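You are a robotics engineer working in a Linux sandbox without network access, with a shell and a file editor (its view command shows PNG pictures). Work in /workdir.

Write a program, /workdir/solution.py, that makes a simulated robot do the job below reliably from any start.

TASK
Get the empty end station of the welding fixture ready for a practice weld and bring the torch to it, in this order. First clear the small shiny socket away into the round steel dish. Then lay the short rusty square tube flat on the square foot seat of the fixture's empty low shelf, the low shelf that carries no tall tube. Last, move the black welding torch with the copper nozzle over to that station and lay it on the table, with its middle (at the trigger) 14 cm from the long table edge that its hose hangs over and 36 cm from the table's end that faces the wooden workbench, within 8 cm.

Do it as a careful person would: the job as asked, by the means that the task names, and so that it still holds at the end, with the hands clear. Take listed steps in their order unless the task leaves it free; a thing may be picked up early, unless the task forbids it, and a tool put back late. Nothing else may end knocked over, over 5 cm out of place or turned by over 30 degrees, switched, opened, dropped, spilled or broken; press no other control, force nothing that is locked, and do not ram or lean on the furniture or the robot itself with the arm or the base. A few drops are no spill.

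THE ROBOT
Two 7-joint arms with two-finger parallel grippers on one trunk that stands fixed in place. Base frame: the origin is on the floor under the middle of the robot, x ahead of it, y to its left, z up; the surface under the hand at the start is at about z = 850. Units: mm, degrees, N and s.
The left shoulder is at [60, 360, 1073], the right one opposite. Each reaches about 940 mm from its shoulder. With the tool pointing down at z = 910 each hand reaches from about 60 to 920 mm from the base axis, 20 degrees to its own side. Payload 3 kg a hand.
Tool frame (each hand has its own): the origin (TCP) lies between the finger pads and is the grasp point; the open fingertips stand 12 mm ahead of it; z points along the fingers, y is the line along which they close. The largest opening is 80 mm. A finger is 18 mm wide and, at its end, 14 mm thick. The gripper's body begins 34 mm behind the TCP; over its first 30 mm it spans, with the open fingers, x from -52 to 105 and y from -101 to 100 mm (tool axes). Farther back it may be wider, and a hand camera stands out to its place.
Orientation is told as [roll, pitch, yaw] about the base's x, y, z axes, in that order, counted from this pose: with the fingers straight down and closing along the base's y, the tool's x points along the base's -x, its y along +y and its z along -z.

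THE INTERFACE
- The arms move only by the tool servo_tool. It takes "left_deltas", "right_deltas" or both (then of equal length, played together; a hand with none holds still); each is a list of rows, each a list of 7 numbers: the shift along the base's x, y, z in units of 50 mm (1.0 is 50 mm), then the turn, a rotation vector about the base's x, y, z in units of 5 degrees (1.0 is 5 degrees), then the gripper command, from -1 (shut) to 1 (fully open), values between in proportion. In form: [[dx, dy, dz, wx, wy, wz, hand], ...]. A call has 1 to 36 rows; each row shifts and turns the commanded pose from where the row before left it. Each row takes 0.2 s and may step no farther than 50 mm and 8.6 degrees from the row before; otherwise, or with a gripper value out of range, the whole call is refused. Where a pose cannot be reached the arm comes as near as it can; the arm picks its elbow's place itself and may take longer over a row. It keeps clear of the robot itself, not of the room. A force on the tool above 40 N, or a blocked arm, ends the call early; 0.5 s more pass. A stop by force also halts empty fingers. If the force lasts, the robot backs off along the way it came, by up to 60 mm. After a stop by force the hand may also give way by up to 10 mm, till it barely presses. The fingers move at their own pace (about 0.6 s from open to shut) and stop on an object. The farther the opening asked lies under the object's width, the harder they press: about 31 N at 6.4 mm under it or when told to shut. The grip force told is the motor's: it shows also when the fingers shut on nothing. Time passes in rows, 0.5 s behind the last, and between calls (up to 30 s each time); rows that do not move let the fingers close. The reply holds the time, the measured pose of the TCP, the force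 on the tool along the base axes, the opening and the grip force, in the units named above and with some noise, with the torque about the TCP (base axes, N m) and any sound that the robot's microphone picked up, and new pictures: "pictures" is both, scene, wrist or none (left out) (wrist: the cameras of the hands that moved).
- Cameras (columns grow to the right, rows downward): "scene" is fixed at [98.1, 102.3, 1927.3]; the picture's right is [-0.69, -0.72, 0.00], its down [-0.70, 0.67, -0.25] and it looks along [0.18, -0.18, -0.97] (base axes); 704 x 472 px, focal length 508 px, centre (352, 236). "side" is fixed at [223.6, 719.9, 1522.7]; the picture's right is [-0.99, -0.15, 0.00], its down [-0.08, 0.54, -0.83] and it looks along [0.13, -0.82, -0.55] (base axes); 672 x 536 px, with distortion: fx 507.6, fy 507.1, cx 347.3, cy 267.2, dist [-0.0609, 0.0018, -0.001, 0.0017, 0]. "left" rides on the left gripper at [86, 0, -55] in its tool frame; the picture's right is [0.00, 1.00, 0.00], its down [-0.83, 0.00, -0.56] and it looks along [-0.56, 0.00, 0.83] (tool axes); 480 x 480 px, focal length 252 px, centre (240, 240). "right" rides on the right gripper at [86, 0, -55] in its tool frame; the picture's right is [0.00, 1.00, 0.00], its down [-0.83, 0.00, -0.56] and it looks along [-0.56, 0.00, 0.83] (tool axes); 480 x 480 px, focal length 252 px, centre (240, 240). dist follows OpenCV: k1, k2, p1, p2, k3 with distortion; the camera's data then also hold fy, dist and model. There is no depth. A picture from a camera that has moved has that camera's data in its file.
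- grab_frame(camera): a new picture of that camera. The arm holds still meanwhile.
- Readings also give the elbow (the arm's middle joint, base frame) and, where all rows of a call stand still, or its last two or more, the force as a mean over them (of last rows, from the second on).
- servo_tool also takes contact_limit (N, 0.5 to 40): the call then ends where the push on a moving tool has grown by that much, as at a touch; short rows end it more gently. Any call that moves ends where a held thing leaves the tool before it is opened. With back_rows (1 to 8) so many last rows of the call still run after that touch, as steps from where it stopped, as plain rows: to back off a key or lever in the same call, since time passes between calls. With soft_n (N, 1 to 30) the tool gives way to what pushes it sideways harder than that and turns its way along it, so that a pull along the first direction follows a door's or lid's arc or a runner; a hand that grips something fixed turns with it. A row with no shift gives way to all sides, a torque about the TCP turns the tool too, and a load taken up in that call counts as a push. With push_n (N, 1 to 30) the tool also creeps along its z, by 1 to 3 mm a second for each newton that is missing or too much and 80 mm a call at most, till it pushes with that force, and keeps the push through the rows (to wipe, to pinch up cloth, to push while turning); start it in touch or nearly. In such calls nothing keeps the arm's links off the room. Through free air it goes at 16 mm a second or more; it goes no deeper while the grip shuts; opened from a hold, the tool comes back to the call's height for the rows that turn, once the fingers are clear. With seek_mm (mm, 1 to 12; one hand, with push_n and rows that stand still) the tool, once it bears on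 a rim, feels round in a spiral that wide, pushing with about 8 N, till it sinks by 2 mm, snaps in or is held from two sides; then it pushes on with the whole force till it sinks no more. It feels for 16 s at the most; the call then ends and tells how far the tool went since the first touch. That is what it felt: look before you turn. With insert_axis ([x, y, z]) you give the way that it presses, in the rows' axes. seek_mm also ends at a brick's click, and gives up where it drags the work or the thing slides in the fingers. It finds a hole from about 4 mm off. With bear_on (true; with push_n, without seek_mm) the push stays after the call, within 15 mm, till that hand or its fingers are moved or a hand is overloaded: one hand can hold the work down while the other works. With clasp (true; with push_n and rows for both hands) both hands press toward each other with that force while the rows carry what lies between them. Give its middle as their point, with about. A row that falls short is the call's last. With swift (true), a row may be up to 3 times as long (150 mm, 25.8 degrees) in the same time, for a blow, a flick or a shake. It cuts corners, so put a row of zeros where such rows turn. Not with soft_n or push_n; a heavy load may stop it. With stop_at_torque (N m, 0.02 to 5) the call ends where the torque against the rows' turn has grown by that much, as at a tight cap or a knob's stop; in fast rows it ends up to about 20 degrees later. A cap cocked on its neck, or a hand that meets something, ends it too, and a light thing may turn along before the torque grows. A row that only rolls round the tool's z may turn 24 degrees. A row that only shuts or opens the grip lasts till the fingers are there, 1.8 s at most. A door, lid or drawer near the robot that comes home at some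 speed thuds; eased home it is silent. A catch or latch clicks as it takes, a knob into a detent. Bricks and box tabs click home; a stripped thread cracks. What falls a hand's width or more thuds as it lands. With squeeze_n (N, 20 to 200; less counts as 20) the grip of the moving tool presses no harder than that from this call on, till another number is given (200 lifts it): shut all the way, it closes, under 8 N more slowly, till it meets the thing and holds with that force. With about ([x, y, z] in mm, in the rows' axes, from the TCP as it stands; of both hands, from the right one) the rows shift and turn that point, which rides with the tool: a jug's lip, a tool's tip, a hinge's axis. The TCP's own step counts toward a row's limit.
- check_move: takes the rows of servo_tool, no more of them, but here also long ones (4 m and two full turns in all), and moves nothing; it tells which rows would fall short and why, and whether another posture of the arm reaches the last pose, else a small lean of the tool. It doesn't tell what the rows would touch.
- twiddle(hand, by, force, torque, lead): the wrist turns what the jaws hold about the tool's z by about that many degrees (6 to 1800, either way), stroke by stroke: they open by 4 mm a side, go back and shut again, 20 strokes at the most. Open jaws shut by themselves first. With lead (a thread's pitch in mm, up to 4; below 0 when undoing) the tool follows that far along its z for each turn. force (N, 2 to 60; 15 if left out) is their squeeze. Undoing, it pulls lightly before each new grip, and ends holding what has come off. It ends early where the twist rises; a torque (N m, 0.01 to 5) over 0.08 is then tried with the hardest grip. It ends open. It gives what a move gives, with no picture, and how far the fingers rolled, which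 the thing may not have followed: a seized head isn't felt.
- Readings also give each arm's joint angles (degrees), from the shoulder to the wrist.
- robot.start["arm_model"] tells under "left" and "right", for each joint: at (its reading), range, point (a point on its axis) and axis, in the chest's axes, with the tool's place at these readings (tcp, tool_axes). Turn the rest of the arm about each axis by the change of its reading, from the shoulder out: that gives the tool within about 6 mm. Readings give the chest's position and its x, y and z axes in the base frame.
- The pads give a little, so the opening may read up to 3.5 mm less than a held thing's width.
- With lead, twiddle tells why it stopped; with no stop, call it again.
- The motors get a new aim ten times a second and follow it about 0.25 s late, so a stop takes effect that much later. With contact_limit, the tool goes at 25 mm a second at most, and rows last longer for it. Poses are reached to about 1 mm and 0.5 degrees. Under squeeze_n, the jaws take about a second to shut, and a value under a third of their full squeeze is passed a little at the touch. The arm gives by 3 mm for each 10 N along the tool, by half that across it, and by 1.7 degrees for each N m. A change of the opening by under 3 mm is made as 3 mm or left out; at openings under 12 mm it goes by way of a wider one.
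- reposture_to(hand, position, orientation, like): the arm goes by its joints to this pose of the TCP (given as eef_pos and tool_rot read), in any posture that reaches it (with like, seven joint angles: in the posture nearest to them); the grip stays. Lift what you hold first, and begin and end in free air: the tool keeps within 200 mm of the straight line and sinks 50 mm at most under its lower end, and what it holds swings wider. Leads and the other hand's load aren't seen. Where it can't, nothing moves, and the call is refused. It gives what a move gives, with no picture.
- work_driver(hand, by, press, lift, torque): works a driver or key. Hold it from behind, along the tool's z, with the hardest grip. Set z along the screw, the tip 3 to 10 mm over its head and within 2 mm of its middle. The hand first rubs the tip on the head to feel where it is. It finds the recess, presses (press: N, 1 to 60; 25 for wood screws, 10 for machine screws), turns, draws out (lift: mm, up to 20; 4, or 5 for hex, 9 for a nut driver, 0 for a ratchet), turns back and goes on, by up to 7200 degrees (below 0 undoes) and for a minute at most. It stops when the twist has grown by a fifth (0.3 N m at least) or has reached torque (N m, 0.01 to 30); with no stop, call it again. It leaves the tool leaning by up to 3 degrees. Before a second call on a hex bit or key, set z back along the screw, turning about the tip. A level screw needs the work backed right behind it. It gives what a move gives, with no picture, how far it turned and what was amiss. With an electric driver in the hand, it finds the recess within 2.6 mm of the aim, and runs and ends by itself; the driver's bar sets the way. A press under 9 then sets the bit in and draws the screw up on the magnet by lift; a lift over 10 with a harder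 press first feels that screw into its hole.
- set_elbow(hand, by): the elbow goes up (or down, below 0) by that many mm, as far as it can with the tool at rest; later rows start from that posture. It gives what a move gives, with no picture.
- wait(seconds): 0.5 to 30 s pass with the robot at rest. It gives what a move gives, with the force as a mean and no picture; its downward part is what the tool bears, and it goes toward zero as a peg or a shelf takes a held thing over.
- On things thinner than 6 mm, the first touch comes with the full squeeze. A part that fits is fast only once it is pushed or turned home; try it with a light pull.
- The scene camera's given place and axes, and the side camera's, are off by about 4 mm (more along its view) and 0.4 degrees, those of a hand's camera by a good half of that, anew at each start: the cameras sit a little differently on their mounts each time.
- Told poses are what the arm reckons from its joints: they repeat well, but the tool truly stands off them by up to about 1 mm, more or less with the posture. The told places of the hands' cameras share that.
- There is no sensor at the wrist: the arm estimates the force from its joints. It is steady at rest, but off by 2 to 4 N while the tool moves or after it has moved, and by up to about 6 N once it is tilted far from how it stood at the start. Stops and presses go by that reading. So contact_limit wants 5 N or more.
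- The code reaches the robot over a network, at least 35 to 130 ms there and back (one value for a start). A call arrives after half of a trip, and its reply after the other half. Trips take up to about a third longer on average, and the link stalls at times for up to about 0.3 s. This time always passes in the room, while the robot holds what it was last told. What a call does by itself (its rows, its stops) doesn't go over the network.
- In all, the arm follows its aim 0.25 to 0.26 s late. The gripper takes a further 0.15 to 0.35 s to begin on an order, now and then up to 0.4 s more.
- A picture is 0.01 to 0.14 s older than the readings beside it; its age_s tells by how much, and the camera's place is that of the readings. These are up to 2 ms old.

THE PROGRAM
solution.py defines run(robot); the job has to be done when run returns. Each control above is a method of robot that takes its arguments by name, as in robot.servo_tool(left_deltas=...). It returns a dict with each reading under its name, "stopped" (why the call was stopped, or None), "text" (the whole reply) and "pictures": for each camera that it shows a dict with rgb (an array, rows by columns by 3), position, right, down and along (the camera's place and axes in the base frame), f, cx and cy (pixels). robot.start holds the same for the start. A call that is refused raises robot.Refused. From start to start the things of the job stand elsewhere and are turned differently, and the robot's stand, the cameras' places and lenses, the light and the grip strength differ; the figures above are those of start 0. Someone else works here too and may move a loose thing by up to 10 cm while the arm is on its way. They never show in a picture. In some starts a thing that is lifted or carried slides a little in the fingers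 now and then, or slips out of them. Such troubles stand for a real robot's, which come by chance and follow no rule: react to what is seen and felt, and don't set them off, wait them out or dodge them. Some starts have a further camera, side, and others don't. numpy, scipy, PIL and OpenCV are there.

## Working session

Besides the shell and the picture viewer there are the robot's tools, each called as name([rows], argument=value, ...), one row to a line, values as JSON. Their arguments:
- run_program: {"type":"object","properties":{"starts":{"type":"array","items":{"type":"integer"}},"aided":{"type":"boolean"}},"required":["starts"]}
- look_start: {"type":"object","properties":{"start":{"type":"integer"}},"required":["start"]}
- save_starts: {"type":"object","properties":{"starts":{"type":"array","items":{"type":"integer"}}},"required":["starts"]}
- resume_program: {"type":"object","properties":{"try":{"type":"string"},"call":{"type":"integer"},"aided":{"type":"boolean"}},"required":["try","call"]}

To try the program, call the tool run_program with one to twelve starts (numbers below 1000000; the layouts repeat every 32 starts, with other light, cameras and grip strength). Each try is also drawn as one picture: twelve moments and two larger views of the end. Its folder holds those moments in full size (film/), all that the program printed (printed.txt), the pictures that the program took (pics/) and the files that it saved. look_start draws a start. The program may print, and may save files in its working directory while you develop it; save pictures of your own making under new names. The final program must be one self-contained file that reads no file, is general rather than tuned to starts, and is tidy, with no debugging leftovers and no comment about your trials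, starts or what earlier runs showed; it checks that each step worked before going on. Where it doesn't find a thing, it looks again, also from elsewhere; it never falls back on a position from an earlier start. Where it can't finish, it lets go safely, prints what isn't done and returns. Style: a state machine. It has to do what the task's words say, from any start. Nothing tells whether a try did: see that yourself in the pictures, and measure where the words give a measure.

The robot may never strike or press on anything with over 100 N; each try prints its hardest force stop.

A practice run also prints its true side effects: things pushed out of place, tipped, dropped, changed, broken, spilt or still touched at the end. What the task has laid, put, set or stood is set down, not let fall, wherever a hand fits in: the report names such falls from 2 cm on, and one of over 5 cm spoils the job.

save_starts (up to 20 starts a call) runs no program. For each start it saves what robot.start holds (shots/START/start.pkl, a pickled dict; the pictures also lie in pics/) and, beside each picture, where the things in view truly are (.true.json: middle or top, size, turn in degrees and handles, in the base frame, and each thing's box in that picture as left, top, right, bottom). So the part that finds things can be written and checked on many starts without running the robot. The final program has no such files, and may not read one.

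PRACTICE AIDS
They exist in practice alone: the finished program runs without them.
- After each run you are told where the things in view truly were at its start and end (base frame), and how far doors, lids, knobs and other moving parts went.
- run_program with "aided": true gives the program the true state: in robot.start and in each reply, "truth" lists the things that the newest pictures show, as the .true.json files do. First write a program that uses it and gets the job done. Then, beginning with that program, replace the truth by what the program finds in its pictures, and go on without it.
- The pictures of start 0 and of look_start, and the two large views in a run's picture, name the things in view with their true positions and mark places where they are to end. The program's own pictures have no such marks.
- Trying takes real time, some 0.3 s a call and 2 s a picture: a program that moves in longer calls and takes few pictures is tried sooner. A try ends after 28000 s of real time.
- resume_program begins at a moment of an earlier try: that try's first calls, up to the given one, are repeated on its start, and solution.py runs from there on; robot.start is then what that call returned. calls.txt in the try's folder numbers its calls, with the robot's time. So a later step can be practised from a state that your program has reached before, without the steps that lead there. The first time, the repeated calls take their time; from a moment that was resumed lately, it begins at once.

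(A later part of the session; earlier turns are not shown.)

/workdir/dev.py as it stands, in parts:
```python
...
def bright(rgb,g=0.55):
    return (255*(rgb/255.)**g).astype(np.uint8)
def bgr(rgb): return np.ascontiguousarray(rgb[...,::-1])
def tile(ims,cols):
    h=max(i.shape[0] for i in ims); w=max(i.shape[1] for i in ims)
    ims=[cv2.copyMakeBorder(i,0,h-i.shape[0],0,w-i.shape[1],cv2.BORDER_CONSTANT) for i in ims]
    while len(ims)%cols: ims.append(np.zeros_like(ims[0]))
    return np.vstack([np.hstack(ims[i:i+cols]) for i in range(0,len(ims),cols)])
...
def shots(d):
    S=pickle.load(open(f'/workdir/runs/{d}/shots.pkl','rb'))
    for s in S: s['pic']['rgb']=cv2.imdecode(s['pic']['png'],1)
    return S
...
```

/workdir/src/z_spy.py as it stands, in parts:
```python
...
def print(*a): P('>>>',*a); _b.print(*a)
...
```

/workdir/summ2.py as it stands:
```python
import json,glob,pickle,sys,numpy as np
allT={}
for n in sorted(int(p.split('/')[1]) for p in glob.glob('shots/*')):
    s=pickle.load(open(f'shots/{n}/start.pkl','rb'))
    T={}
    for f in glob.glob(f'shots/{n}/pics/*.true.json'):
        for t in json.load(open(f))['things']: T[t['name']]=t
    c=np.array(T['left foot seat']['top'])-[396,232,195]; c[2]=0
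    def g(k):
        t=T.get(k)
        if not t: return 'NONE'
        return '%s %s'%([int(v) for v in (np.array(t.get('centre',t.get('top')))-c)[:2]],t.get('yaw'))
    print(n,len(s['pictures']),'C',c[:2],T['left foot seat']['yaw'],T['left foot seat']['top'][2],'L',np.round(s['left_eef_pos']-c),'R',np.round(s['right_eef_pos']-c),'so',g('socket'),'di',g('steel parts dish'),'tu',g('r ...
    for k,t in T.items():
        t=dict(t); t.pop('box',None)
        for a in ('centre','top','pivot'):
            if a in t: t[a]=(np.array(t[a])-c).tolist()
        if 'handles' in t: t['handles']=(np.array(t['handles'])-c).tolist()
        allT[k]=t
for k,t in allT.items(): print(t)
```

```bash
cd /workdir && cat src/d_arm.py src/z_spy.py dev.py lg.sh
```

```text
# ---------------------------------------------------------------- moving

class Arm:
    """One arm, moved through hand poses that are told in a level frame."""

    def __init__(self, robot, side):
        self.robot, self.side = robot, side
        self.reply = robot.start
        self.frame = Frame(np.array([0.0, 0.0, TABLE_HEIGHT]))
        self.opening = WIDEST
        self.yaw = self.reading("tool_rot")[2]    # in the base frame, counted past full turns

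    def reading(self, name):
        return self.reply[f"{self.side}_{name}"]

    @property
    def width(self):
        return self.reading("gripper_width")

    def measured(self):
        """The TCP's place and the tool's axes in the base frame."""
        rotation = Rotation.from_euler("xyz", self.reading("tool_rot"), degrees=True)
        return np.array(self.reading("eef_pos"), float), rotation.as_matrix() @ FINGERS_DOWN

    @property
    def pose(self):
        _, lean, yaw = self.reading("tool_rot")
        return self.frame.from_base(np.array([*self.reading("eef_pos"), self.yaw + wrap(yaw - self.yaw), lean]))

    def rows(self, poses):
        """The rows that lead from the measured pose through these poses."""
        place, axes = self.measured()
        rows = []
        for pose in map(self.frame.to_base, poses):
            spin = Rotation.from_matrix(tool_axes(pose) @ axes.T).as_rotvec(degrees=True)
            rows.append([*((pose[:3] - place) / 50), *(spin / 5), self.opening / 40 - 1])
            place, axes = pose[:3], tool_axes(pose)
        return [[float(value) for value in row] for row in rows]

    def play(self, poses, **options):
        """Run one call through the poses; tell why it stopped early, if it did."""
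        rows = self.rows(poses)
        self.reply = self.robot.servo_tool(**{f"{self.side}_deltas": rows}, **options)
        self.yaw = self.frame.to_base(self.pose)[3]
        return self.reply["stopped"]

    def move(self, *waypoints, speed=200.0):
        """Go through the waypoints in straight legs that start and end gently."""
        for end in waypoints:
            start = self.pose
            change = end - start
            spin = abs(change[3]) + abs(change[4])
            count = max(np.linalg.norm(change[:3]) / (0.2 * speed), spin / 7.5) * np.pi / 2
            if count < 0.03:
                continue
            legs = int(np.ceil(max(count / 32, spin / 150)))
            ease = (1 - np.cos(np.linspace(0, np.pi, int(count / legs) + 3)[1:])) / 2
            for leg in range(legs):
                stopped = self.play(start + change * ((leg + ease[:, None]) / legs))
                if stopped:
                    raise Setback(f"the move was stopped ({stopped})")
            miss = np.abs(self.pose - end)
            if miss[:3].max() > 12 or miss[3:].max() > 6:
                raise Setback("the arm fell short of its aim")

    def touch(self, end, force=8.0):
        """Creep straight to the end; tell whether something was met on the way."""
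        start = self.pose
        count = int(np.clip(np.linalg.norm((end - start)[:3]) / 4, 2, 36))
        return self.play(np.linspace(start, end, count + 1)[1:], contact_limit=force)

    def grip(self, opening):
        self.opening = opening
        still = [0.0] * 6 + [opening / 40 - 1]
        self.reply = self.robot.servo_tool(**{f"{self.side}_deltas": [still] * 4})

    def reaches(self, path):
        """Whether the arm can follow these waypoints from where it stands."""
        poses, start = [], self.pose
        for end in path:
            legs = int(np.ceil(max(abs(end[3] - start[3]) / 60, 1)))
            poses.extend(np.linspace(start, end, legs + 1)[1:])
            start = end
        try:
            answer = self.robot.check_move(**{f"{self.side}_deltas": self.rows(poses)})
        except self.robot.Refused:
            return False
        return "every row is in reach" in answer["text"]

    def shoulder(self):
        place = np.add(self.robot.start["arm_model"][self.side]["point"][1], self.reply["chest position"])
        return self.frame.from_base(np.array([*place, 0, 0]))[:3]

    def raise_elbow(self):
        self.reply = self.robot.set_elbow(hand=self.side, by=200)

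    def picture(self):
        return self.robot.grab_frame(camera=self.side)["pictures"][self.side]


# ======================= dev only: logging
import pickle, time as _time, builtins as _b, traceback as _tb
TRUTH={}; LOG=open('log.txt','w'); SHOTS=[]; TAG=['']
def P(*a): _b.print(*a,file=LOG,flush=True)
def print(*a): P('>>>',*a); _b.print(*a)
def _short(k): return {'socket':'so','steel parts dish':'di','rusty tube end':'tu','welding torch':'to'}.get(k)
class Spy:
    def __init__(s,r):
        s.r=r; s.start=r.start; s.Refused=r.Refused; s.n=0; s.note(r.start)
    def note(s,rep):
        for t in rep.get('truth',[]):
            o=TRUTH.get(t['name'])
            if _short(t['name']) and (o is None or np.abs(np.subtract(o['centre'],t['centre'])).max()>1.5 or abs(wrap(o['yaw']-t['yaw']))>2): P('      truth',_short(t['name']),t['centre'],t['yaw'],t['tilt'])
            TRUTH[t['name']]=t
    def __getattr__(s,k):
        def f(**kw):
            rep=getattr(s.r,k)(**kw); s.note(rep); s.n+=1
            if k in('servo_tool','set_elbow'):
                h='left' if 'left_deltas' in kw else 'right'
                P('  ',s.n,rep['time_s'],h[0],rep[h+'_eef_pos'],rep[h+'_tool_rot'],'w',rep[h+'_gripper_width'],'F',rep[h+'_ft_force'],'q',[round(v) for v in rep[h+'_joint angles']],rep['stopped'] or '',[l for l in rep['text'].split('\n') if 'sound' in l or 'hear' in l or 'thud' in l] or '')
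            if k=='check_move' and 'every row' not in rep['text']: P('   check',rep['text'])
            if k=='grab_frame':
                p=rep['pictures'][kw['camera']]; P('   pic',len(SHOTS))
                SHOTS.append(dict(pic={a:b for a,b in p.items() if a!='rgb'},tag=TAG[0],truth={n:dict(t) for n,t in TRUTH.items()},seen=[t['name'] for t in rep.get('truth',[])],reply={a:b for a,b in rep.items() if a not in('pictures','truth')},n=s.n,last=s.last))
                SHOTS[-1]['pic']['png']=cv2.imencode('.png',p['rgb'])[1]
            if 'right_eef_pos' in rep: s.last={a:b for a,b in rep.items() if a.startswith('right')}
            return rep
        return f
for _n in 'make_way locate_table locate_seat calibrate survey pick_socket pick_tube pick_torch place_socket place_tube place_torch turn_tube recover give_up finish'.split():
    def _w(f):
        def g(self):
            TAG[0]=f.__name__; t=_time.process_time(); P('STATE',f.__name__)
            try: return f(self)
            finally: P('   cpu',round(_time.process_time()-t,1),{k:(np.round(v.xy,1).tolist(),round(float(v.heading),1),round(float(v.base)),round(float(v.score),2),v.lying) for k,v in self.room.things.items()} if self.room else '')
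        g.__name__=f.__name__; return g
    if hasattr(Job,_n): setattr(Job,_n,_w(getattr(Job,_n)))
def run(robot):
    job=Job(Spy(robot))
    try: job.run()
    except Exception: P(_tb.format_exc()); raise
    finally:
        P('frame',job.arm.frame,'seat',job.room.seat if job.room else None)
        pickle.dump(SHOTS,open('shots.pkl','wb'))
import json,glob,pickle,numpy as np,cv2
def load(n):
    s=pickle.load(open(f'/workdir/shots/{n}/start.pkl','rb'))
    T={}
    for f in glob.glob(f'/workdir/shots/{n}/pics/*.true.json'):
        for t in json.load(open(f))['things']: T[t['name']]=t
    c=np.array(T['left foot seat']['top'])-[396,232,1045]
    return s,T,c
def proj(p,X):
    X=np.asarray(X,float)-p['position']
    z=X@p['along']; x=X@p['right']/z; y=X@p['down']/z
    if 'dist' in p:
        k1,k2,p1,p2,k3=p['dist']; r=x*x+y*y; k=1+k1*r+k2*r*r+k3*r**3
        x,y=x*k+2*p1*x*y+p2*(r+2*x*x),y*k+p1*(r+2*y*y)+2*p2*x*y
    return np.stack([p['cx']+p['f']*x,p['cy']+p.get('fy',p['f'])*y],-1),z
def bright(rgb,g=0.55):
    return (255*(rgb/255.)**g).astype(np.uint8)
def bgr(rgb): return np.ascontiguousarray(rgb[...,::-1])
def tile(ims,cols):
    h=max(i.shape[0] for i in ims); w=max(i.shape[1] for i in ims)
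    ims=[cv2.copyMakeBorder(i,0,h-i.shape[0],0,w-i.shape[1],cv2.BORDER_CONSTANT) for i in ims]
    while len(ims)%cols: ims.append(np.zeros_like(ims[0]))
    return np.vstack([np.hstack(ims[i:i+cols]) for i in range(0,len(ims),cols)])
def ray(p,uv):
    uv=np.asarray(uv,float)
    K=np.array([[p['f'],0,p['cx']],[0,p.get('fy',p['f']),p['cy']],[0,0,1]])
    xy=cv2.undistortPoints(uv.reshape(-1,1,2),K,np.array(p.get('dist',np.zeros(5)),float)).reshape(-1,2)
    d=xy[:,:1]*p['right']+xy[:,1:]*p['down']+p['along']
    return d/np.linalg.norm(d,axis=1,keepdims=True)
def onplane(p,uv,z):
    d=ray(p,uv); return p['position']+d*((z-p['position'][2])/d[:,2:3])
def ortho(p,c,x0,x1,y0,y1,z,res=1.0):
    xs=np.arange(x1,x0,-res); ys=np.arange(y1,y0,-res)
    X=np.stack(np.broadcast_arrays(xs[:,None],ys[None,:],np.float64(z)),-1)+c
    uv,d=proj(p,X); uv[d<=0]=-100
    return cv2.remap(p['rgb'],uv[...,0].astype('f'),uv[...,1].astype('f'),cv2.INTER_CUBIC)
def zoom(p,box,k,g=.55):
    x0,y0,x1,y1=box
    im=cv2.resize(bgr(bright(p['rgb'][y0:y1,x0:x1],g)),None,fx=k,fy=k,interpolation=cv2.INTER_CUBIC)
    for x in range((x0+19)//20*20,x1,20):
        cv2.putText(im,str(x),(int((x-x0)*k)-8,12),0,.35,(0,255,255),1)
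        for y in range((y0+19)//20*20,y1,20): cv2.circle(im,(int((x-x0+.5)*k),int((y-y0+.5)*k)),1,(0,255,255),-1)
    for y in range((y0+19)//20*20,y1,20): cv2.putText(im,str(y),(0,int((y-y0)*k)+4),0,.35,(0,255,255),1)
    return im
def boxedges(lo,hi):
    import itertools
    P=np.array(list(itertools.product(*zip(lo,hi))),float)
    return [(P[i],P[j]) for i in range(8) for j in range(i) if bin(i^j).count('1')==1]
def drawboxes(p,c,boxes,k=2,g=.55):
    im=cv2.resize(bgr(bright(p['rgb'],g)),None,fx=k,fy=k,interpolation=cv2.INTER_CUBIC)
    for lo,hi in boxes:
        for a,b in boxedges(lo,hi):
            X=a+np.linspace(0,1,12)[:,None]*(b-a)+c
            uv,z=proj(p,X)
            ok=(z>50)&(np.abs(uv-300).max(1)<700)
            if ok.sum()>1: cv2.polylines(im,[np.round((uv[ok]+.5)*k-.5).astype(np.int32)],False,(0,255,0),1,cv2.LINE_AA)
    return im
def gridlab(im,x1,y1,res,step=50):
    h,w=im.shape[:2]
    for x in range(int(x1//step*step),int(x1-h*res),-step):
        r=int((x1-x)/res); cv2.putText(im,str(x),(0,r+4),0,.4,(0,255,255),1)
        for y in range(int(y1//step*step),int(y1-w*res),-step):
            cv2.drawMarker(im,(int((y1-y)/res),r),(0,255,255),cv2.MARKER_CROSS,5,1)
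    for y in range(int(y1//step*step),int(y1-w*res),-step):
        cv2.putText(im,str(y),(int((y1-y)/res)-10,10),0,.4,(0,255,255),1)
    return im
def pic(path):
    p=json.load(open(path+'.json'))
    for k in ('position','right','down','along','dist'):
        if k in p: p[k]=np.array(p[k])
    p['rgb']=cv2.imread(path+'.png')[...,::-1].copy()
    return p
def runpics(d,cam='right'):
    return [pic(f[:-4]) for f in sorted(glob.glob(f'/workdir/runs/{d}/pics/*_{cam}.png'))]
def sheet(d,a=0,b=99,cols=6,k=.66,out='v/a.png'):
    ps=runpics(d); ims=[]
    for i,p in list(enumerate(ps))[a:b]:
        im=cv2.resize(bgr(bright(p['rgb'],.75)),None,fx=k,fy=k,interpolation=cv2.INTER_AREA); cv2.putText(im,str(i),(3,15),0,.5,(0,255,0),1); ims.append(im)
    cv2.imwrite(out,tile(ims,cols))
def shots(d):
    S=pickle.load(open(f'/workdir/runs/{d}/shots.pkl','rb'))
    for s in S: s['pic']['rgb']=cv2.imdecode(s['pic']['png'],1)
    return S
def corner(S):
    return np.array(S[-1]['truth']['left foot seat']['top'])-[396,232,195]
#!/bin/bash
# compact log: skips survey moves
grep -v "^   pic" runs/$1/log.txt | sed 's/; the commanded pose.*//; s/(right hand): the force on the tool changed by as much as was asked/TOUCH/; s/ q \[[^]]*\]//' | cut -c1-${2:-170} | awk '/STATE (survey|make_way|locate|calib)/{print;s=1;next} /STATE/{s=0} !s||/truth|cpu|>>>|check/'
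```

```bash
cd /workdir && cat src/e_job.py
```

```text
# ---------------------------------------------------------------- the job

HOVER = 42.0
YAW_RANGE = (-100.0, 255.0)
SEAT_LEAN = 27.0
TRIES = 6
GRIP_WIDTHS = {"socket": (13, 32), "tube": (20, 29), "torch": (26, 40)}


def yaws_like(yaw, period):
    """The wrist's yaws that equal this one but for whole periods."""
    return np.arange(YAW_RANGE[0] + (yaw - YAW_RANGE[0]) % period, YAW_RANGE[1], period)


@dataclass
class Grasp:
    pose: np.ndarray
    opening: float
    penalty: float = 0.0


class Job:
    """The state machine: each state is a method that returns the next state."""

    def __init__(self, robot):
        self.robot = robot
        self.arm, self.other_arm = Arm(robot, "right"), Arm(robot, "left")
        self.eyes = Eyes()
        self.room = None
        self.held = None      # the name of the thing in the hand
        self.picked = None    # that thing as it lay, and the grasp that took it
        self.tries = {}
        self.open_steps = ["socket", "tube", "torch"]

    def run(self):
        state = self.make_way
        while state:
            self.tries[state] = self.tries.get(state, 0) + 1
            limit = 4 * TRIES if state in (self.survey, self.recover) else TRIES
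            if self.tries[state] > limit:
                print(f"{state.__name__} keeps failing")
                state = self.give_up
            try:
                state = state()
            except (Setback, self.robot.Refused) as trouble:
                print(f"{state.__name__}: {trouble}")
                state = None if state in (self.give_up, self.finish) else self.recover
        steps = {"socket": "the socket is not seen in the dish", "tube": "the tube is not seen on the seat",
                 "torch": "the torch is not seen at the station"}
        print("Not done: " + "; ".join(steps[name] for name in self.open_steps) if self.open_steps else "Done.")

    # ------------------------------------------------------------ finding the way about

    def make_way(self):
        """Draw both hands back toward the robot and park the left one."""
        for arm, side in ((self.other_arm, 560), (self.arm, -280)):
            back = np.array([300, *arm.pose[1:3], 0, 0])
            arm.move(back, np.array([300, side, 430, 0, 0]))
        return self.locate_table

    def locate_table(self):
        for x, y, z in ((300, -280, 430), (300, -120, 430), (300, -450, 430), (250, -280, 520), (300, 50, 430)):
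            self.arm.move(np.array([x, y, z, 0, 0]))
            frame = self.eyes.find_table(self.arm)
            if frame:
                self.arm.frame = frame
                return self.locate_seat
        print("the table's corner is not to be seen")
        return self.give_up

    def locate_seat(self):
        views = []
        for spots in (((20, 330, 480), (110, 180, 420)), ((60, 60, 450), (110, 280, 420)), ((60, 450, 450),)):
            for spot in spots:
                self.arm.move(camera_pose(*spot, 0, 0))
                views.append(self.eyes.look(self.arm))
            seat = find_seat(views)
            if seat is not None:
                self.room = Room(self.arm.shoulder(), seat)
                return self.calibrate
        print("the empty shelf is not to be seen")
        return self.give_up

    def calibrate(self):
        """Measure the camera's mount and the table's pose on the table's holes, then the seat."""
        spots = ((130, 130, 290, 0, 15), (110, 330, 290, 0, 15), (150, 330, 300, 90, 15), (230, 300, 320, 180, 10))
        views = self.look_from(camera_pose(*spot) for spot in spots) + self.look_from(self.shelf_poses())
        self.arm.frame = self.eyes.calibrate(views, self.arm.frame)
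        seat = find_seat([self.eyes.renew(view, self.arm.frame) for view in views], near=self.room.seat)
        if seat is None:
            return self.locate_seat
        self.room = Room(self.arm.shoulder(), seat)
        return self.survey

    def shelf_poses(self):
        x, y = self.room.seat
        return [camera_pose(x - 100, y + side, SHELF_HEIGHT + 175, 180, 28) for side in (50, -30)]

    def travel(self, end, speed=200.0):
        self.arm.move(*self.route(self.arm.pose, end), speed=speed)

    def route(self, start, end):
        if not self.held:
            return self.room.route(start, end, self.arm.opening)
        return self.room.route(start, end, self.arm.width, self.load())

    def look_from(self, poses):
        views = []
        for pose in poses:
            self.travel(pose)
            views.append(self.eyes.look(self.arm))
        return views

    def survey(self):
        """Find all the loose things, see which steps hold, and take up the first that does not."""
        self.travel(camera_pose(140, 270, 290, wrap(self.arm.pose[3] - 90) + 90, 10))
        self.arm.grip(WIDEST)
        self.arm.raise_elbow()
        rounds = (((140, 270), (140, 430), (50, 430), (50, 270), (50, 110), (140, 110)),
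                  ((95, 190), (170, 190), (170, 350), (95, 350), (95, 560), (95, 30)))
        views = []
        for spots in rounds:
            views += self.look_from(camera_pose(x, y, 290, 0, 15) for x, y in spots)
            things = find_things(views)
            if "tube" not in things:
                self.room.things = things
                tube = find_tube(self.look_from(self.shelf_poses()), self.room.seat + [12, 10], 125, SHELF_HEIGHT)
                things.update({"tube": tube} if tube else {})
            self.room.things = things
            if len(things) == 4:
                break
        self.open_steps = [name for name in ("socket", "tube", "torch") if not self.in_place(name)]
        if not self.open_steps:
            return self.finish
        name = self.open_steps[0]
        if name not in things or "dish" not in things:
            raise Setback(f"the {name if 'dish' in things else 'dish'} is not to be seen")
        return {"socket": self.pick_socket, "tube": self.pick_tube, "torch": self.pick_torch}[name]

    def in_place(self, name):
        thing, dish = self.room.things.get(name), self.room.things.get("dish")
        if thing is None:
            return False
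        if name == "socket":
            return dish is not None and np.linalg.norm(thing.xy - dish.xy) < DISH_FLOOR_RADIUS
        if name == "tube":
            corners = thing_points("tube", thing)[:, :2] - self.room.seat
            return thing.base == SHELF_HEIGHT and np.abs(corners).max() < SEAT_HALF
        return np.linalg.norm(thing.point(TORCH_MIDDLE) - TORCH_GOAL) < TORCH_TOLERANCE / 2

    # ------------------------------------------------------------ taking hold

    def best(self, grasps, ignore, load=None):
        """The grasp with the most room that the arm can reach."""
        ranked = []
        for grasp in grasps:
            if self.room.clearance([grasp.pose], grasp.opening, ignore, load) > 0.15:
                room = self.room.clearance([shifted(grasp.pose, z=HOVER), grasp.pose], grasp.opening, ignore, load)
                wind = abs(grasp.pose[3] - self.arm.pose[3]) / 1500
                if room > 0.15:
                    ranked.append((min(room, 1.2) - grasp.penalty - wind, grasp))
        for _, grasp in sorted(ranked, key=lambda entry: -entry[0])[:12]:
            try:
                way = self.route(self.arm.pose, shifted(grasp.pose, z=HOVER))
            except Setback:
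                continue
            if self.arm.reaches([*way, grasp.pose]):
                return grasp
        raise Setback("there is no room for the hand")

    def look_closely(self, name, hover):
        """Look at a thing from both sides of the hover pose; tell how far it is from where it was."""
        across = tool_axes(hover)[:, 1]
        poses = []
        for side in (-1, 1):
            for reach, rise in ((35, 45), (30, 20), (15, 5), (0, 0)):
                pose = shifted(hover, *(side * reach * across[:2]), rise)
                if not reach or self.room.clearance([hover, pose], self.arm.opening) > 0.8:
                    poses.append(pose)
                    break
        return self.refind(name, self.look_from(poses))

    def refind(self, name, views):
        before = self.room.things[name]
        thing = find_again(name, views, before, self.room.things)
        if thing is None:
            raise Setback(f"the {name} is no longer where it was")
        self.room.things[name] = thing
        outlines = [thing_points(name, each) for each in (before, thing)]
        return np.linalg.norm(outlines[0][:, None] - outlines[1], axis=-1).min(1).max()

    def pick(self, name, grasps):
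        """Take a thing by the best of the grasps that `grasps` lists for it, and lift it a little."""
        grasp = self.best(grasps(self.room.things[name]), [name])
        self.arm.grip(grasp.opening + 10)
        if self.look_closely(name, shifted(grasp.pose, z=HOVER)) > 15:
            raise Setback(f"the {name} has been moved")
        grasp = self.best(grasps(self.room.things[name]), [name])
        self.travel(shifted(grasp.pose, z=HOVER))
        self.arm.grip(grasp.opening)
        if self.arm.touch(grasp.pose):
            raise Setback(f"the hand met something on its way down to the {name}")
        if self.refind(name, [self.eyes.look(self.arm)]) > 7:
            raise Setback(f"the {name} is not between the fingers")
        self.arm.grip(0)
        self.held, self.picked = name, (self.room.things.pop(name), self.arm.pose, grasp.opening)
        self.check_hold()
        self.arm.move(shifted(grasp.pose, z=HOVER), speed=80)
        self.check_hold()

    def holds(self):
        return self.held is not None and GRIP_WIDTHS[self.held][0] < self.arm.width < GRIP_WIDTHS[self.held][1]

    def check_hold(self):
        if not self.holds():
            raise Setback(f"the {self.held} is not in the hand")

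    def load(self):
        """The held thing's outline in the tool frame."""
        thing, pose, _ = self.picked
        return (thing_points(self.held, thing) - pose[:3]) @ tool_axes(pose)

    def pick_socket(self):
        def grasps(socket):
            if socket.lying:
                ways = [(yaw, 14, 0, 44) for yaw in yaws_like(socket.heading, 180)]
                ways += [(yaw, 14, 0.2, 52) for yaw in yaws_like(socket.heading + 90, 180)]
            else:
                ways = [(yaw, 19, 0, 44) for yaw in yaws_like(0, 15)]
            return [Grasp(np.array([*socket.xy, socket.base + max(z, 14 + abs(lean) / 6), yaw, lean]),
                          opening - narrow, penalty + abs(lean) / 80 + narrow / 50)
                    for yaw, z, penalty, opening in ways for lean in (0, 10, -10, 20, -20) for narrow in (0, 12)]

        self.pick("socket", grasps)
        return self.place_socket

    def pick_tube(self):
        """Take the tube with the hand leaning along it, as it must lean under the clamp head."""
        def grasps(tube):
            return [Grasp(np.array([*tube.xy, tube.base + 18.5, yaw, lean]), opening,
                          (lean < 0) * 0.3 + (lean == 0) * 0.7 + (50 - opening) / 50)
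                    for yaw in yaws_like(tube.heading, 180) for lean in (SEAT_LEAN, -SEAT_LEAN, 0)
                    for opening in (50, 38)]

        self.pick("tube", grasps)
        return self.place_tube if abs(self.picked[1][4]) > SEAT_LEAN / 2 else self.turn_tube

    def pick_torch(self):
        """Take the torch by its handle, behind the trigger."""
        def grasps(torch):
            return [Grasp(np.array([*torch.point(TORCH_GRIP), TORCH_AXIS_HEIGHT - 1, yaw, 0]), 60,
                          abs(yaw - 110) / 500) for yaw in yaws_like(torch.heading, 180)]

        self.pick("torch", grasps)
        return self.place_torch

    # ------------------------------------------------------------ setting down

    def carry(self, end, speed=150.0):
        self.travel(end, speed)
        self.check_hold()

    def set_down(self, pose, opening):
        """Lower the held thing until it rests, at about this pose, then let go and withdraw."""
        self.arm.move(shifted(pose, z=16), speed=60)
        self.check_hold()
        met = self.arm.touch(shifted(pose, z=-8), force=6)
        if met and self.arm.pose[2] > pose[2] + 3:
            self.arm.touch(shifted(pose, z=-3), force=10)
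        self.check_hold()
        if self.arm.pose[2] > pose[2] + 15:
            raise Setback(f"something lies under the {self.held}")
        self.arm.grip(opening)
        self.held = None
        self.arm.move(shifted(pose, z=HOVER), speed=100)

    def place_socket(self):
        socket, grasp, _ = self.picked

        def places():
            xy = self.room.things["dish"].xy
            outward = (xy - self.room.shoulder[:2]) / np.linalg.norm(xy - self.room.shoulder[:2])
            height = DISH_FLOOR + max(grasp[2] - socket.base, 17)
            return [Grasp(np.array([*(xy + outward * offset), height, yaw, lean]), 44,
                          abs(lean - grasp[4]) / 60 + offset / 200)
                    for yaw in yaws_like(0, 30) for lean in (0, 10, -10) for offset in (0, 22)
                    if abs(lean - grasp[4]) < 22]

        for _ in range(3):
            place = self.best(places(), [], self.load())
            self.carry(shifted(place.pose, z=HOVER + 25))
            if self.refind_dish() < 8:
                self.set_down(place.pose, max(self.arm.width + 16, 40))
                return self.survey
        raise Setback("the dish does not stay put")

    def refind_dish(self):
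        before = self.room.things["dish"]
        views = [self.eyes.look(self.arm)]
        dish = find_dish(views, before.xy, 130)
        if dish is None:
            views = self.look_from(camera_pose(90, y, 250, 0, 10) for y in (before.xy[1], before.xy[1] + 120))
            dish = find_dish(views, before.xy, 300)
        if dish is None:
            raise Setback("the dish is not to be seen")
        self.room.things["dish"] = dish
        return np.linalg.norm(dish.xy - before.xy)

    def turn_tube(self):
        """Lay the tube on a free spot, where a leaning hand can take it."""
        tube, grasp, _ = self.picked
        places = [Grasp(np.array([x, y, grasp[2] - tube.base, yaw, 0]), 50,
                        -min(self.room.clearance([[x, y, 18.5, lean_yaw, SEAT_LEAN]], 50) for lean_yaw in (0,)))
                  for x in (60, 100, 140) for y in range(120, 420, 40) for yaw in (0, 180)]
        place = self.best(places, [], self.load())
        self.carry(shifted(place.pose, z=HOVER))
        self.set_down(place.pose, 50)
        return self.survey

    def place_tube(self):
        tube, grasp, _ = self.picked
        pose = np.array([*self.room.seat, SHELF_HEIGHT + grasp[2] - tube.base, 180 if grasp[4] > 0 else 0, grasp[4]])
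        self.carry(shifted(pose, z=30))
        self.eyes.look(self.arm)
        self.set_down(pose, 50)
        return self.survey

    def place_torch(self):
        torch, grasp, opening = self.picked
        places = []
        for change, dx, dy in itertools.product(range(-24, 13, 4), (0, -10, -20, -30, 15), (0, -15, 15, 30)):
            goal = Thing(np.zeros(2), torch.heading + change)
            goal.xy = TORCH_GOAL + [dx, dy] - goal.point(TORCH_MIDDLE)
            penalty = np.hypot(dx, dy) / 60 + abs(change) / 80
            outline = thing_points("torch", goal)
            if min(self.room.fixture_distance(outline), self.room.things_distance(outline)) > 18:
                places.append(Grasp(np.array([*goal.point(TORCH_GRIP), grasp[2], grasp[3] + change, 0]), opening, penalty))
        place = self.best(places, [], self.load())
        self.carry(shifted(place.pose, z=HOVER), speed=80)
        self.set_down(place.pose, opening)
        return self.survey

    # ------------------------------------------------------------ trouble and ending

    def withdraw(self):
        """Rise from where the hand is, as far as there is room."""
        pose = self.arm.pose
        for rise in (HOVER, HOVER / 2):
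            if self.room.fixture_distance(HAND_POINTS @ tool_axes(pose).T + shifted(pose, z=rise)[:3]) > 10:
                return self.arm.move(shifted(pose, z=rise), speed=80)

    def recover(self):
        """Go on with what is still in the hand, or else draw back and look again."""
        if self.room is None:
            return self.make_way
        if self.holds():
            self.withdraw()
            return {"socket": self.place_socket, "tube": self.place_tube, "torch": self.place_torch}[self.held]
        if self.held:
            self.held = None
            self.arm.grip(min(max(self.arm.width + 15, self.picked[2]), WIDEST))
        self.withdraw()
        return self.survey

    def give_up(self):
        """Put back what is in the hand, where it was taken from."""
        if self.holds():
            _, pose, opening = self.picked
            self.carry(shifted(pose, z=HOVER))
            self.set_down(pose, opening)
        return self.finish if self.room else None

    def finish(self):
        self.travel(camera_pose(60, 270, 330, 0, 10))


def run(robot):
    Job(robot).run()
```

```bash
cd /workdir && python -c "
from dev import *
S=shots('006_start0')
ims=[]
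for i,s in enumerate(S[:24]):
    im=cv2.resize(bgr(bright(s['pic']['rgb'],.75)),None,fx=.66,fy=.66,interpolation=cv2.INTER_AREA); cv2.putText(im,str(i)+' '+s['tag'],(3,15),0,.5,(0,255,0),1); ims.append(im)
cv2.imwrite('v/a.png',tile(ims,6))
print({k:v for k,v in S[3]['pic'].items() if k not in('rgb','png')})
print(S[3]['truth']['socket'],S[3]['truth']['welding torch'], list(S[3]['truth']))
"; python summ2.py
```

```text
{'position': array([ 379.7, -220.1, 1140.1]), 'right': array([-0.0025,  1.    , -0.004 ]), 'down': array([0.9446, 0.0036, 0.3282]), 'along': array([ 0.3283, -0.0029, -0.9446]), 'f': 252.4, 'cx': 240.0, 'cy': 240.0, 'age_s': 0.024}
{'name': 'socket', 'centre': [294.0, -136.0, 864.0], 'size': [19.0, 18.0, 28.0], 'yaw': 19.0, 'tilt': 0, 'foot_top_z': [850.0, 878.0]} {'name': 'welding torch', 'centre': [350.0, 130.0, 868.0], 'size': [200.0, 36.0, 370.0], 'yaw': 77.0, 'tilt': 89, 'foot_top_z': [845.0, 890.0], 'handles': [[280.0, 164.0, 867.0]]} ['socket', 'steel parts dish', 'rusty tube end', 'left foot seat', 'welding torch', 'welding table rear corner', 'middle clamp bar', 'welding fixture', 'left clamp bar', 'middle clamp lever', 'mitred upright', 'gas nozzle', 'torch trigger', 'foot plate', 'knurled table bolt']
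0 4 C [ 250. -350.] 90.0 1045.0 L [ 225.  449. 1238.] R [ 180.   50. 1234.] so [44, 214] 19.0 di [100, 92] 24.0 tu [113, 304] 51.0 to [100, 480] 77.0
1 4 C [ 300. -300.] 90.0 1045.0 L [ 214.  502. 1264.] R [ 264.   76. 1237.] so [235, 335] 34.0 di [128, 77] -135.0 tu [124, 245] -48.0 to [113, 504] 90.0
2 4 C [ 300. -300.] 90.0 1045.0 L [ 138.  509. 1329.] R [ 256.   40. 1327.] so [82, 267] 160.0 di [153, 67] 164.0 tu [152, 262] -161.0 to [113, 504] 90.0
3 4 C [ 300. -300.] 90.0 1045.0 L [ 165.  438. 1274.] R [ 310.   19. 1284.] so [213, 336] 28.0 di [148, 60] 4.0 tu [29, 225] 158.0 to [113, 504] 90.0
4 4 C [ 350. -350.] 90.0 1045.0 L [ 155.  543. 1286.] R [ 186.   84. 1290.] so [236, 191] 99.0 di [81, 94] 73.0 tu [221, 290] 121.0 to [113, 504] 90.0
5 4 C [ 350. -350.] 90.0 1045.0 L [ 122.  463. 1323.] R [ 216.  103. 1304.] so [201, 319] -63.0 di [165, 81] -100.0 tu [159, 255] -75.0 to [113, 504] 90.0
6 4 C [ 300. -400.] 90.0 1045.0 L [ 175.  497. 1288.] R [ 245.    3. 1306.] so [26, 194] -87.0 di [114, 72] 102.0 tu [207, 343] -109.0 to [113, 504] 90.0
7 4 C [ 250. -250.] 90.0 1045.0 L [ 325.  537. 1325.] R [ 221.   36. 1325.] so [240, 109] 126.0 di [95, 60] -92.0 tu [128, 300] -39.0 to [105, 487] 81.0
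8 4 C [ 350. -350.] 90.0 1045.0 L [ 256.  561. 1235.] R [ 219.   50. 1238.] so [17, 224] 48.0 di [108, 87] -38.0 tu [208, 276] 35.0 to [113, 504] 90.0
9 4 C [ 250. -500.] 90.0 1045.0 L [ 160.  473. 1335.] R [ 151.   90. 1278.] so [111, 341] 27.0 di [179, 64] -86.0 tu [175, 229] -150.0 to [99, 479] 77.0
10 4 C [ 250. -350.] 90.0 1045.0 L [ 346.  462. 1241.] R [ 293.   11. 1237.] so [234, 113] 130.0 di [91, 122] -94.0 tu [158, 260] -115.0 to [100, 480] 77.0
11 4 C [ 300. -450.] 90.0 1045.0 L [ 255.  524. 1239.] R [ 181.  -18. 1253.] so [206, 368] -156.0 di [96, 102] -48.0 tu [156, 294] -40.0 to [113, 504] 90.0
12 4 C [ 350. -350.] 90.0 1045.0 L [ 106.  516. 1331.] R [ 113.  128. 1268.] so [207, 328] -148.0 di [100, 89] 128.0 tu [55, 245] 96.0 to [113, 504] 90.0
13 4 C [ 300. -450.] 90.0 1045.0 L [ 268.  530. 1227.] R [ 220.   69. 1303.] so [42, 331] -142.0 di [89, 130] -69.0 tu [117, 267] -5.0 to [113, 504] 90.0
14 4 C [ 350. -350.] 90.0 1045.0 L [ 247.  530. 1252.] R [  77.  118. 1335.] so [27, 244] 119.0 di [152, 66] -18.0 tu [116, 236] -146.0 to [113, 504] 90.0
15 4 C [ 300. -300.] 90.0 1045.0 L [ 166.  435. 1303.] R [ 258.   32. 1256.] so [110, 285] -106.0 di [145, 71] -80.0 tu [173, 282] -104.0 to [113, 504] 90.0
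16 4 C [ 250. -450.] 90.0 1045.0 L [ 234.  486. 1289.] R [ 209.    0. 1227.] so [244, 119] 176.0 di [101, 105] -134.0 tu [57, 275] 32.0 to [103, 484] 79.0
17 4 C [ 300. -300.] 90.0 1045.0 L [ 199.  499. 1299.] R [ 287.   -4. 1291.] so [86, 368] -26.0 di [111, 58] 174.0 tu [166, 308] 83.0 to [113, 504] 90.0
18 4 C [ 250. -450.] 90.0 1045.0 L [ 160.  436. 1336.] R [ 223.   37. 1230.] so [165, 265] -96.0 di [85, 127] -70.0 tu [101, 346] -96.0 to [103, 484] 79.0
19 4 C [ 250. -450.] 90.0 1045.0 L [ 310.  462. 1248.] R [ 202.   17. 1245.] so [157, 359] -60.0 di [170, 128] 6.0 tu [131, 260] -166.0 to [103, 484] 79.0
20 4 C [ 250. -450.] 90.0 1045.0 L [ 160.  462. 1333.] R [ 158.   70. 1276.] so [58, 215] -158.0 di [141, 71] -120.0 tu [201, 323] 140.0 to [105, 489] 82.0
21 4 C [ 300. -450.] 90.0 1045.0 L [ 236.  494. 1262.] R [ 192.   24. 1226.] so [24, 127] -7.0 di [149, 73] -167.0 tu [93, 259] -149.0 to [113, 504] 90.0
22 4 C [ 250. -450.] 90.0 1045.0 L [ 160.  449. 1335.] R [ 156.   63. 1305.] so [85, 230] -160.0 di [149, 106] -14.0 tu [38, 323] -113.0 to [103, 484] 79.0
23 4 C [ 250. -450.] 90.0 1045.0 L [ 232.  508. 1323.] R [ 109.   63. 1293.] so [54, 258] -126.0 di [93, 136] -94.0 tu [36, 344] 155.0 to [103, 484] 79.0
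24 4 C [ 250. -500.] 90.0 1045.0 L [ 309.  475. 1230.] R [  80.   38. 1234.] so [138, 369] -171.0 di [144, 67] -174.0 tu [23, 288] -61.0 to [99, 480] 77.0
25 4 C [ 350. -350.] 90.0 1045.0 L [ 232.  520. 1298.] R [ 117.   47. 1232.] so [32, 158] -142.0 di [170, 86] 88.0 tu [129, 327] 62.0 to [113, 504] 90.0
26 4 C [ 300. -450.] 90.0 1045.0 L [ 259.  483. 1241.] R [ 130.  132. 1239.] so [210, 153] 139.0 di [87, 147] 67.0 tu [160, 317] -18.0 to [113, 504] 90.0
27 4 C [ 300. -400.] 90.0 1045.0 L [ 171.  519. 1286.] R [ 194.  -12. 1331.] so [118, 231] -23.0 di [174, 117] 85.0 tu [112, 304] 94.0 to [113, 504] 90.0
28 4 C [ 300. -300.] 90.0 1045.0 L [ 260.  469. 1293.] R [ 304.  -50. 1250.] so [210, 198] -73.0 di [74, 115] 1.0 tu [55, 320] 27.0 to [113, 504] 90.0
29 4 C [ 250. -400.] 90.0 1045.0 L [ 220.  521. 1300.] R [ 298.  -12. 1272.] so [64, 351] 118.0 di [102, 87] 176.0 tu [118, 293] 73.0 to [96, 478] 75.0
30 4 C [ 350. -350.] 90.0 1045.0 L [ 119.  472. 1241.] R [ 171.   51. 1323.] so [121, 297] 110.0 di [62, 66] 180.0 tu [21, 268] -59.0 to [113, 504] 90.0
31 4 C [ 250. -350.] 90.0 1045.0 L [ 305.  484. 1281.] R [ 195.  157. 1284.] so [242, 333] -1.0 di [125, 150] -10.0 tu [128, 283] 39.0 to [100, 480] 77.0
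{'name': 'socket', 'centre': [242.0, 333.0, 864.0], 'size': [19.0, 18.0, 28.0], 'yaw': -1.0, 'tilt': 0, 'foot_top_z': [850.0, 878.0]}
{'name': 'steel parts dish', 'centre': [125.0, 150.0, 871.0], 'size': [150.0, 146.0, 42.0], 'yaw': -10.0, 'tilt': 0, 'foot_top_z': [850.0, 892.0]}
{'name': 'rusty tube end', 'centre': [128.0, 283.0, 863.0], 'size': [70.0, 25.0, 25.0], 'yaw': 39.0, 'tilt': 0, 'foot_top_z': [850.0, 875.0]}
{'name': 'left foot seat', 'top': [396.0, 232.0, 1045.0], 'size': [102.0, 102.0], 'yaw': 90.0}
{'name': 'welding torch', 'centre': [100.0, 480.0, 868.0], 'size': [200.0, 36.0, 370.0], 'yaw': 77.0, 'tilt': 89, 'foot_top_z': [845.0, 890.0], 'handles': [[30.0, 514.0, 867.0]]}
{'name': 'welding table rear corner', 'top': [135.0, 210.0, 850.0], 'size': [360.0, 230.0], 'yaw': 90.0}
{'name': 'middle clamp bar', 'centre': [436.0, 512.0, 1182.0], 'moves': 'turns', 'axis': [0.0, 1.0, 0.0], 'pivot': [482.0, 512.0, 1177.0], 'now': 0.0, 'shut_open': [-1.0, 82.0]}
{'name': 'welding fixture', 'centre': [413.0, 502.0, 1156.0], 'size': [950.0, 287.0, 613.0], 'yaw': 90.0, 'tilt': 0, 'foot_top_z': [850.0, 1463.0]}
{'name': 'left clamp bar', 'centre': [437.0, 188.0, 1381.0], 'moves': 'turns', 'axis': [0.0, 0.0, -1.0], 'pivot': [431.0, 143.0, 1381.0], 'now': 0.0, 'shut_open': [-1.0, 82.0]}
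{'name': 'middle clamp lever', 'centre': [572.0, 512.0, 1168.0], 'handles': [[596.0, 512.0, 1164.0]], 'moves': 'turns', 'axis': [0.0, -1.0, 0.0], 'pivot': [501.0, 512.0, 1191.0], 'now': -0.0, 'shut_open': [0.0, 58.0]}
{'name': 'mitred upright', 'centre': [396.0, 769.0, 1299.0], 'size': [38.0, 38.0, 495.0], 'yaw': -90.0, 'tilt': 0, 'foot_top_z': [1051.0, 1546.0]}
{'name': 'gas nozzle', 'centre': [234.0, 359.0, 872.0], 'size': [22.0, 22.0, 66.0], 'yaw': 77.0, 'tilt': 89, 'foot_top_z': [860.0, 883.0]}
{'name': 'torch trigger', 'centre': [80.0, 521.0, 867.0], 'moves': 'slides', 'axis': [-0.58, -0.81, 0.01], 'now': -0.0, 'shut_open': [0.0, 5.0]}
{'name': 'foot plate', 'centre': [391.0, 776.0, 1048.0], 'size': [100.0, 100.0, 6.0], 'yaw': 90.0, 'tilt': 0, 'foot_top_z': [1045.0, 1051.0]}
{'name': 'knurled table bolt', 'centre': [375.0, 325.0, 862.0], 'size': [25.0, 25.0, 44.0], 'yaw': 90.0, 'tilt': 0, 'foot_top_z': [840.0, 884.0]}
{'name': 'left push clamp lever', 'centre': [429.0, 164.0, 1336.0], 'handles': [[437.0, 166.0, 1336.0]], 'moves': 'turns', 'axis': [0.0, 0.0, 1.0], 'pivot': [394.0, 149.0, 1336.0], 'now': 98.0, 'shut_open': [0.0, 98.0]}
{'name': 'left clamp lever', 'centre': [422.0, 54.0, 1381.0], 'handles': [[418.0, 29.0, 1381.0]], 'moves': 'turns', 'axis': [0.0, 0.0, 1.0], 'pivot': [445.0, 124.0, 1381.0], 'now': -0.0, 'shut_open': [0.0, 58.0]}
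{'name': 'left push clamp plunger', 'centre': [389.0, 180.0, 1336.0], 'moves': 'slides', 'axis': [0.0, -1.0, 0.0], 'now': 12.1, 'shut_open': [-1.0, 14.0]}
{'name': 'right push clamp plunger', 'centre': [389.0, 806.0, 1335.0], 'moves': 'slides', 'axis': [0.0, 1.0, 0.0], 'now': 0.0, 'shut_open': [-1.0, 14.0]}
{'name': 'right clamp bar', 'centre': [437.0, 810.0, 1387.0], 'moves': 'turns', 'axis': [0.0, 0.0, 1.0], 'pivot': [431.0, 855.0, 1387.0], 'now': 0.0, 'shut_open': [-1.0, 82.0]}
```

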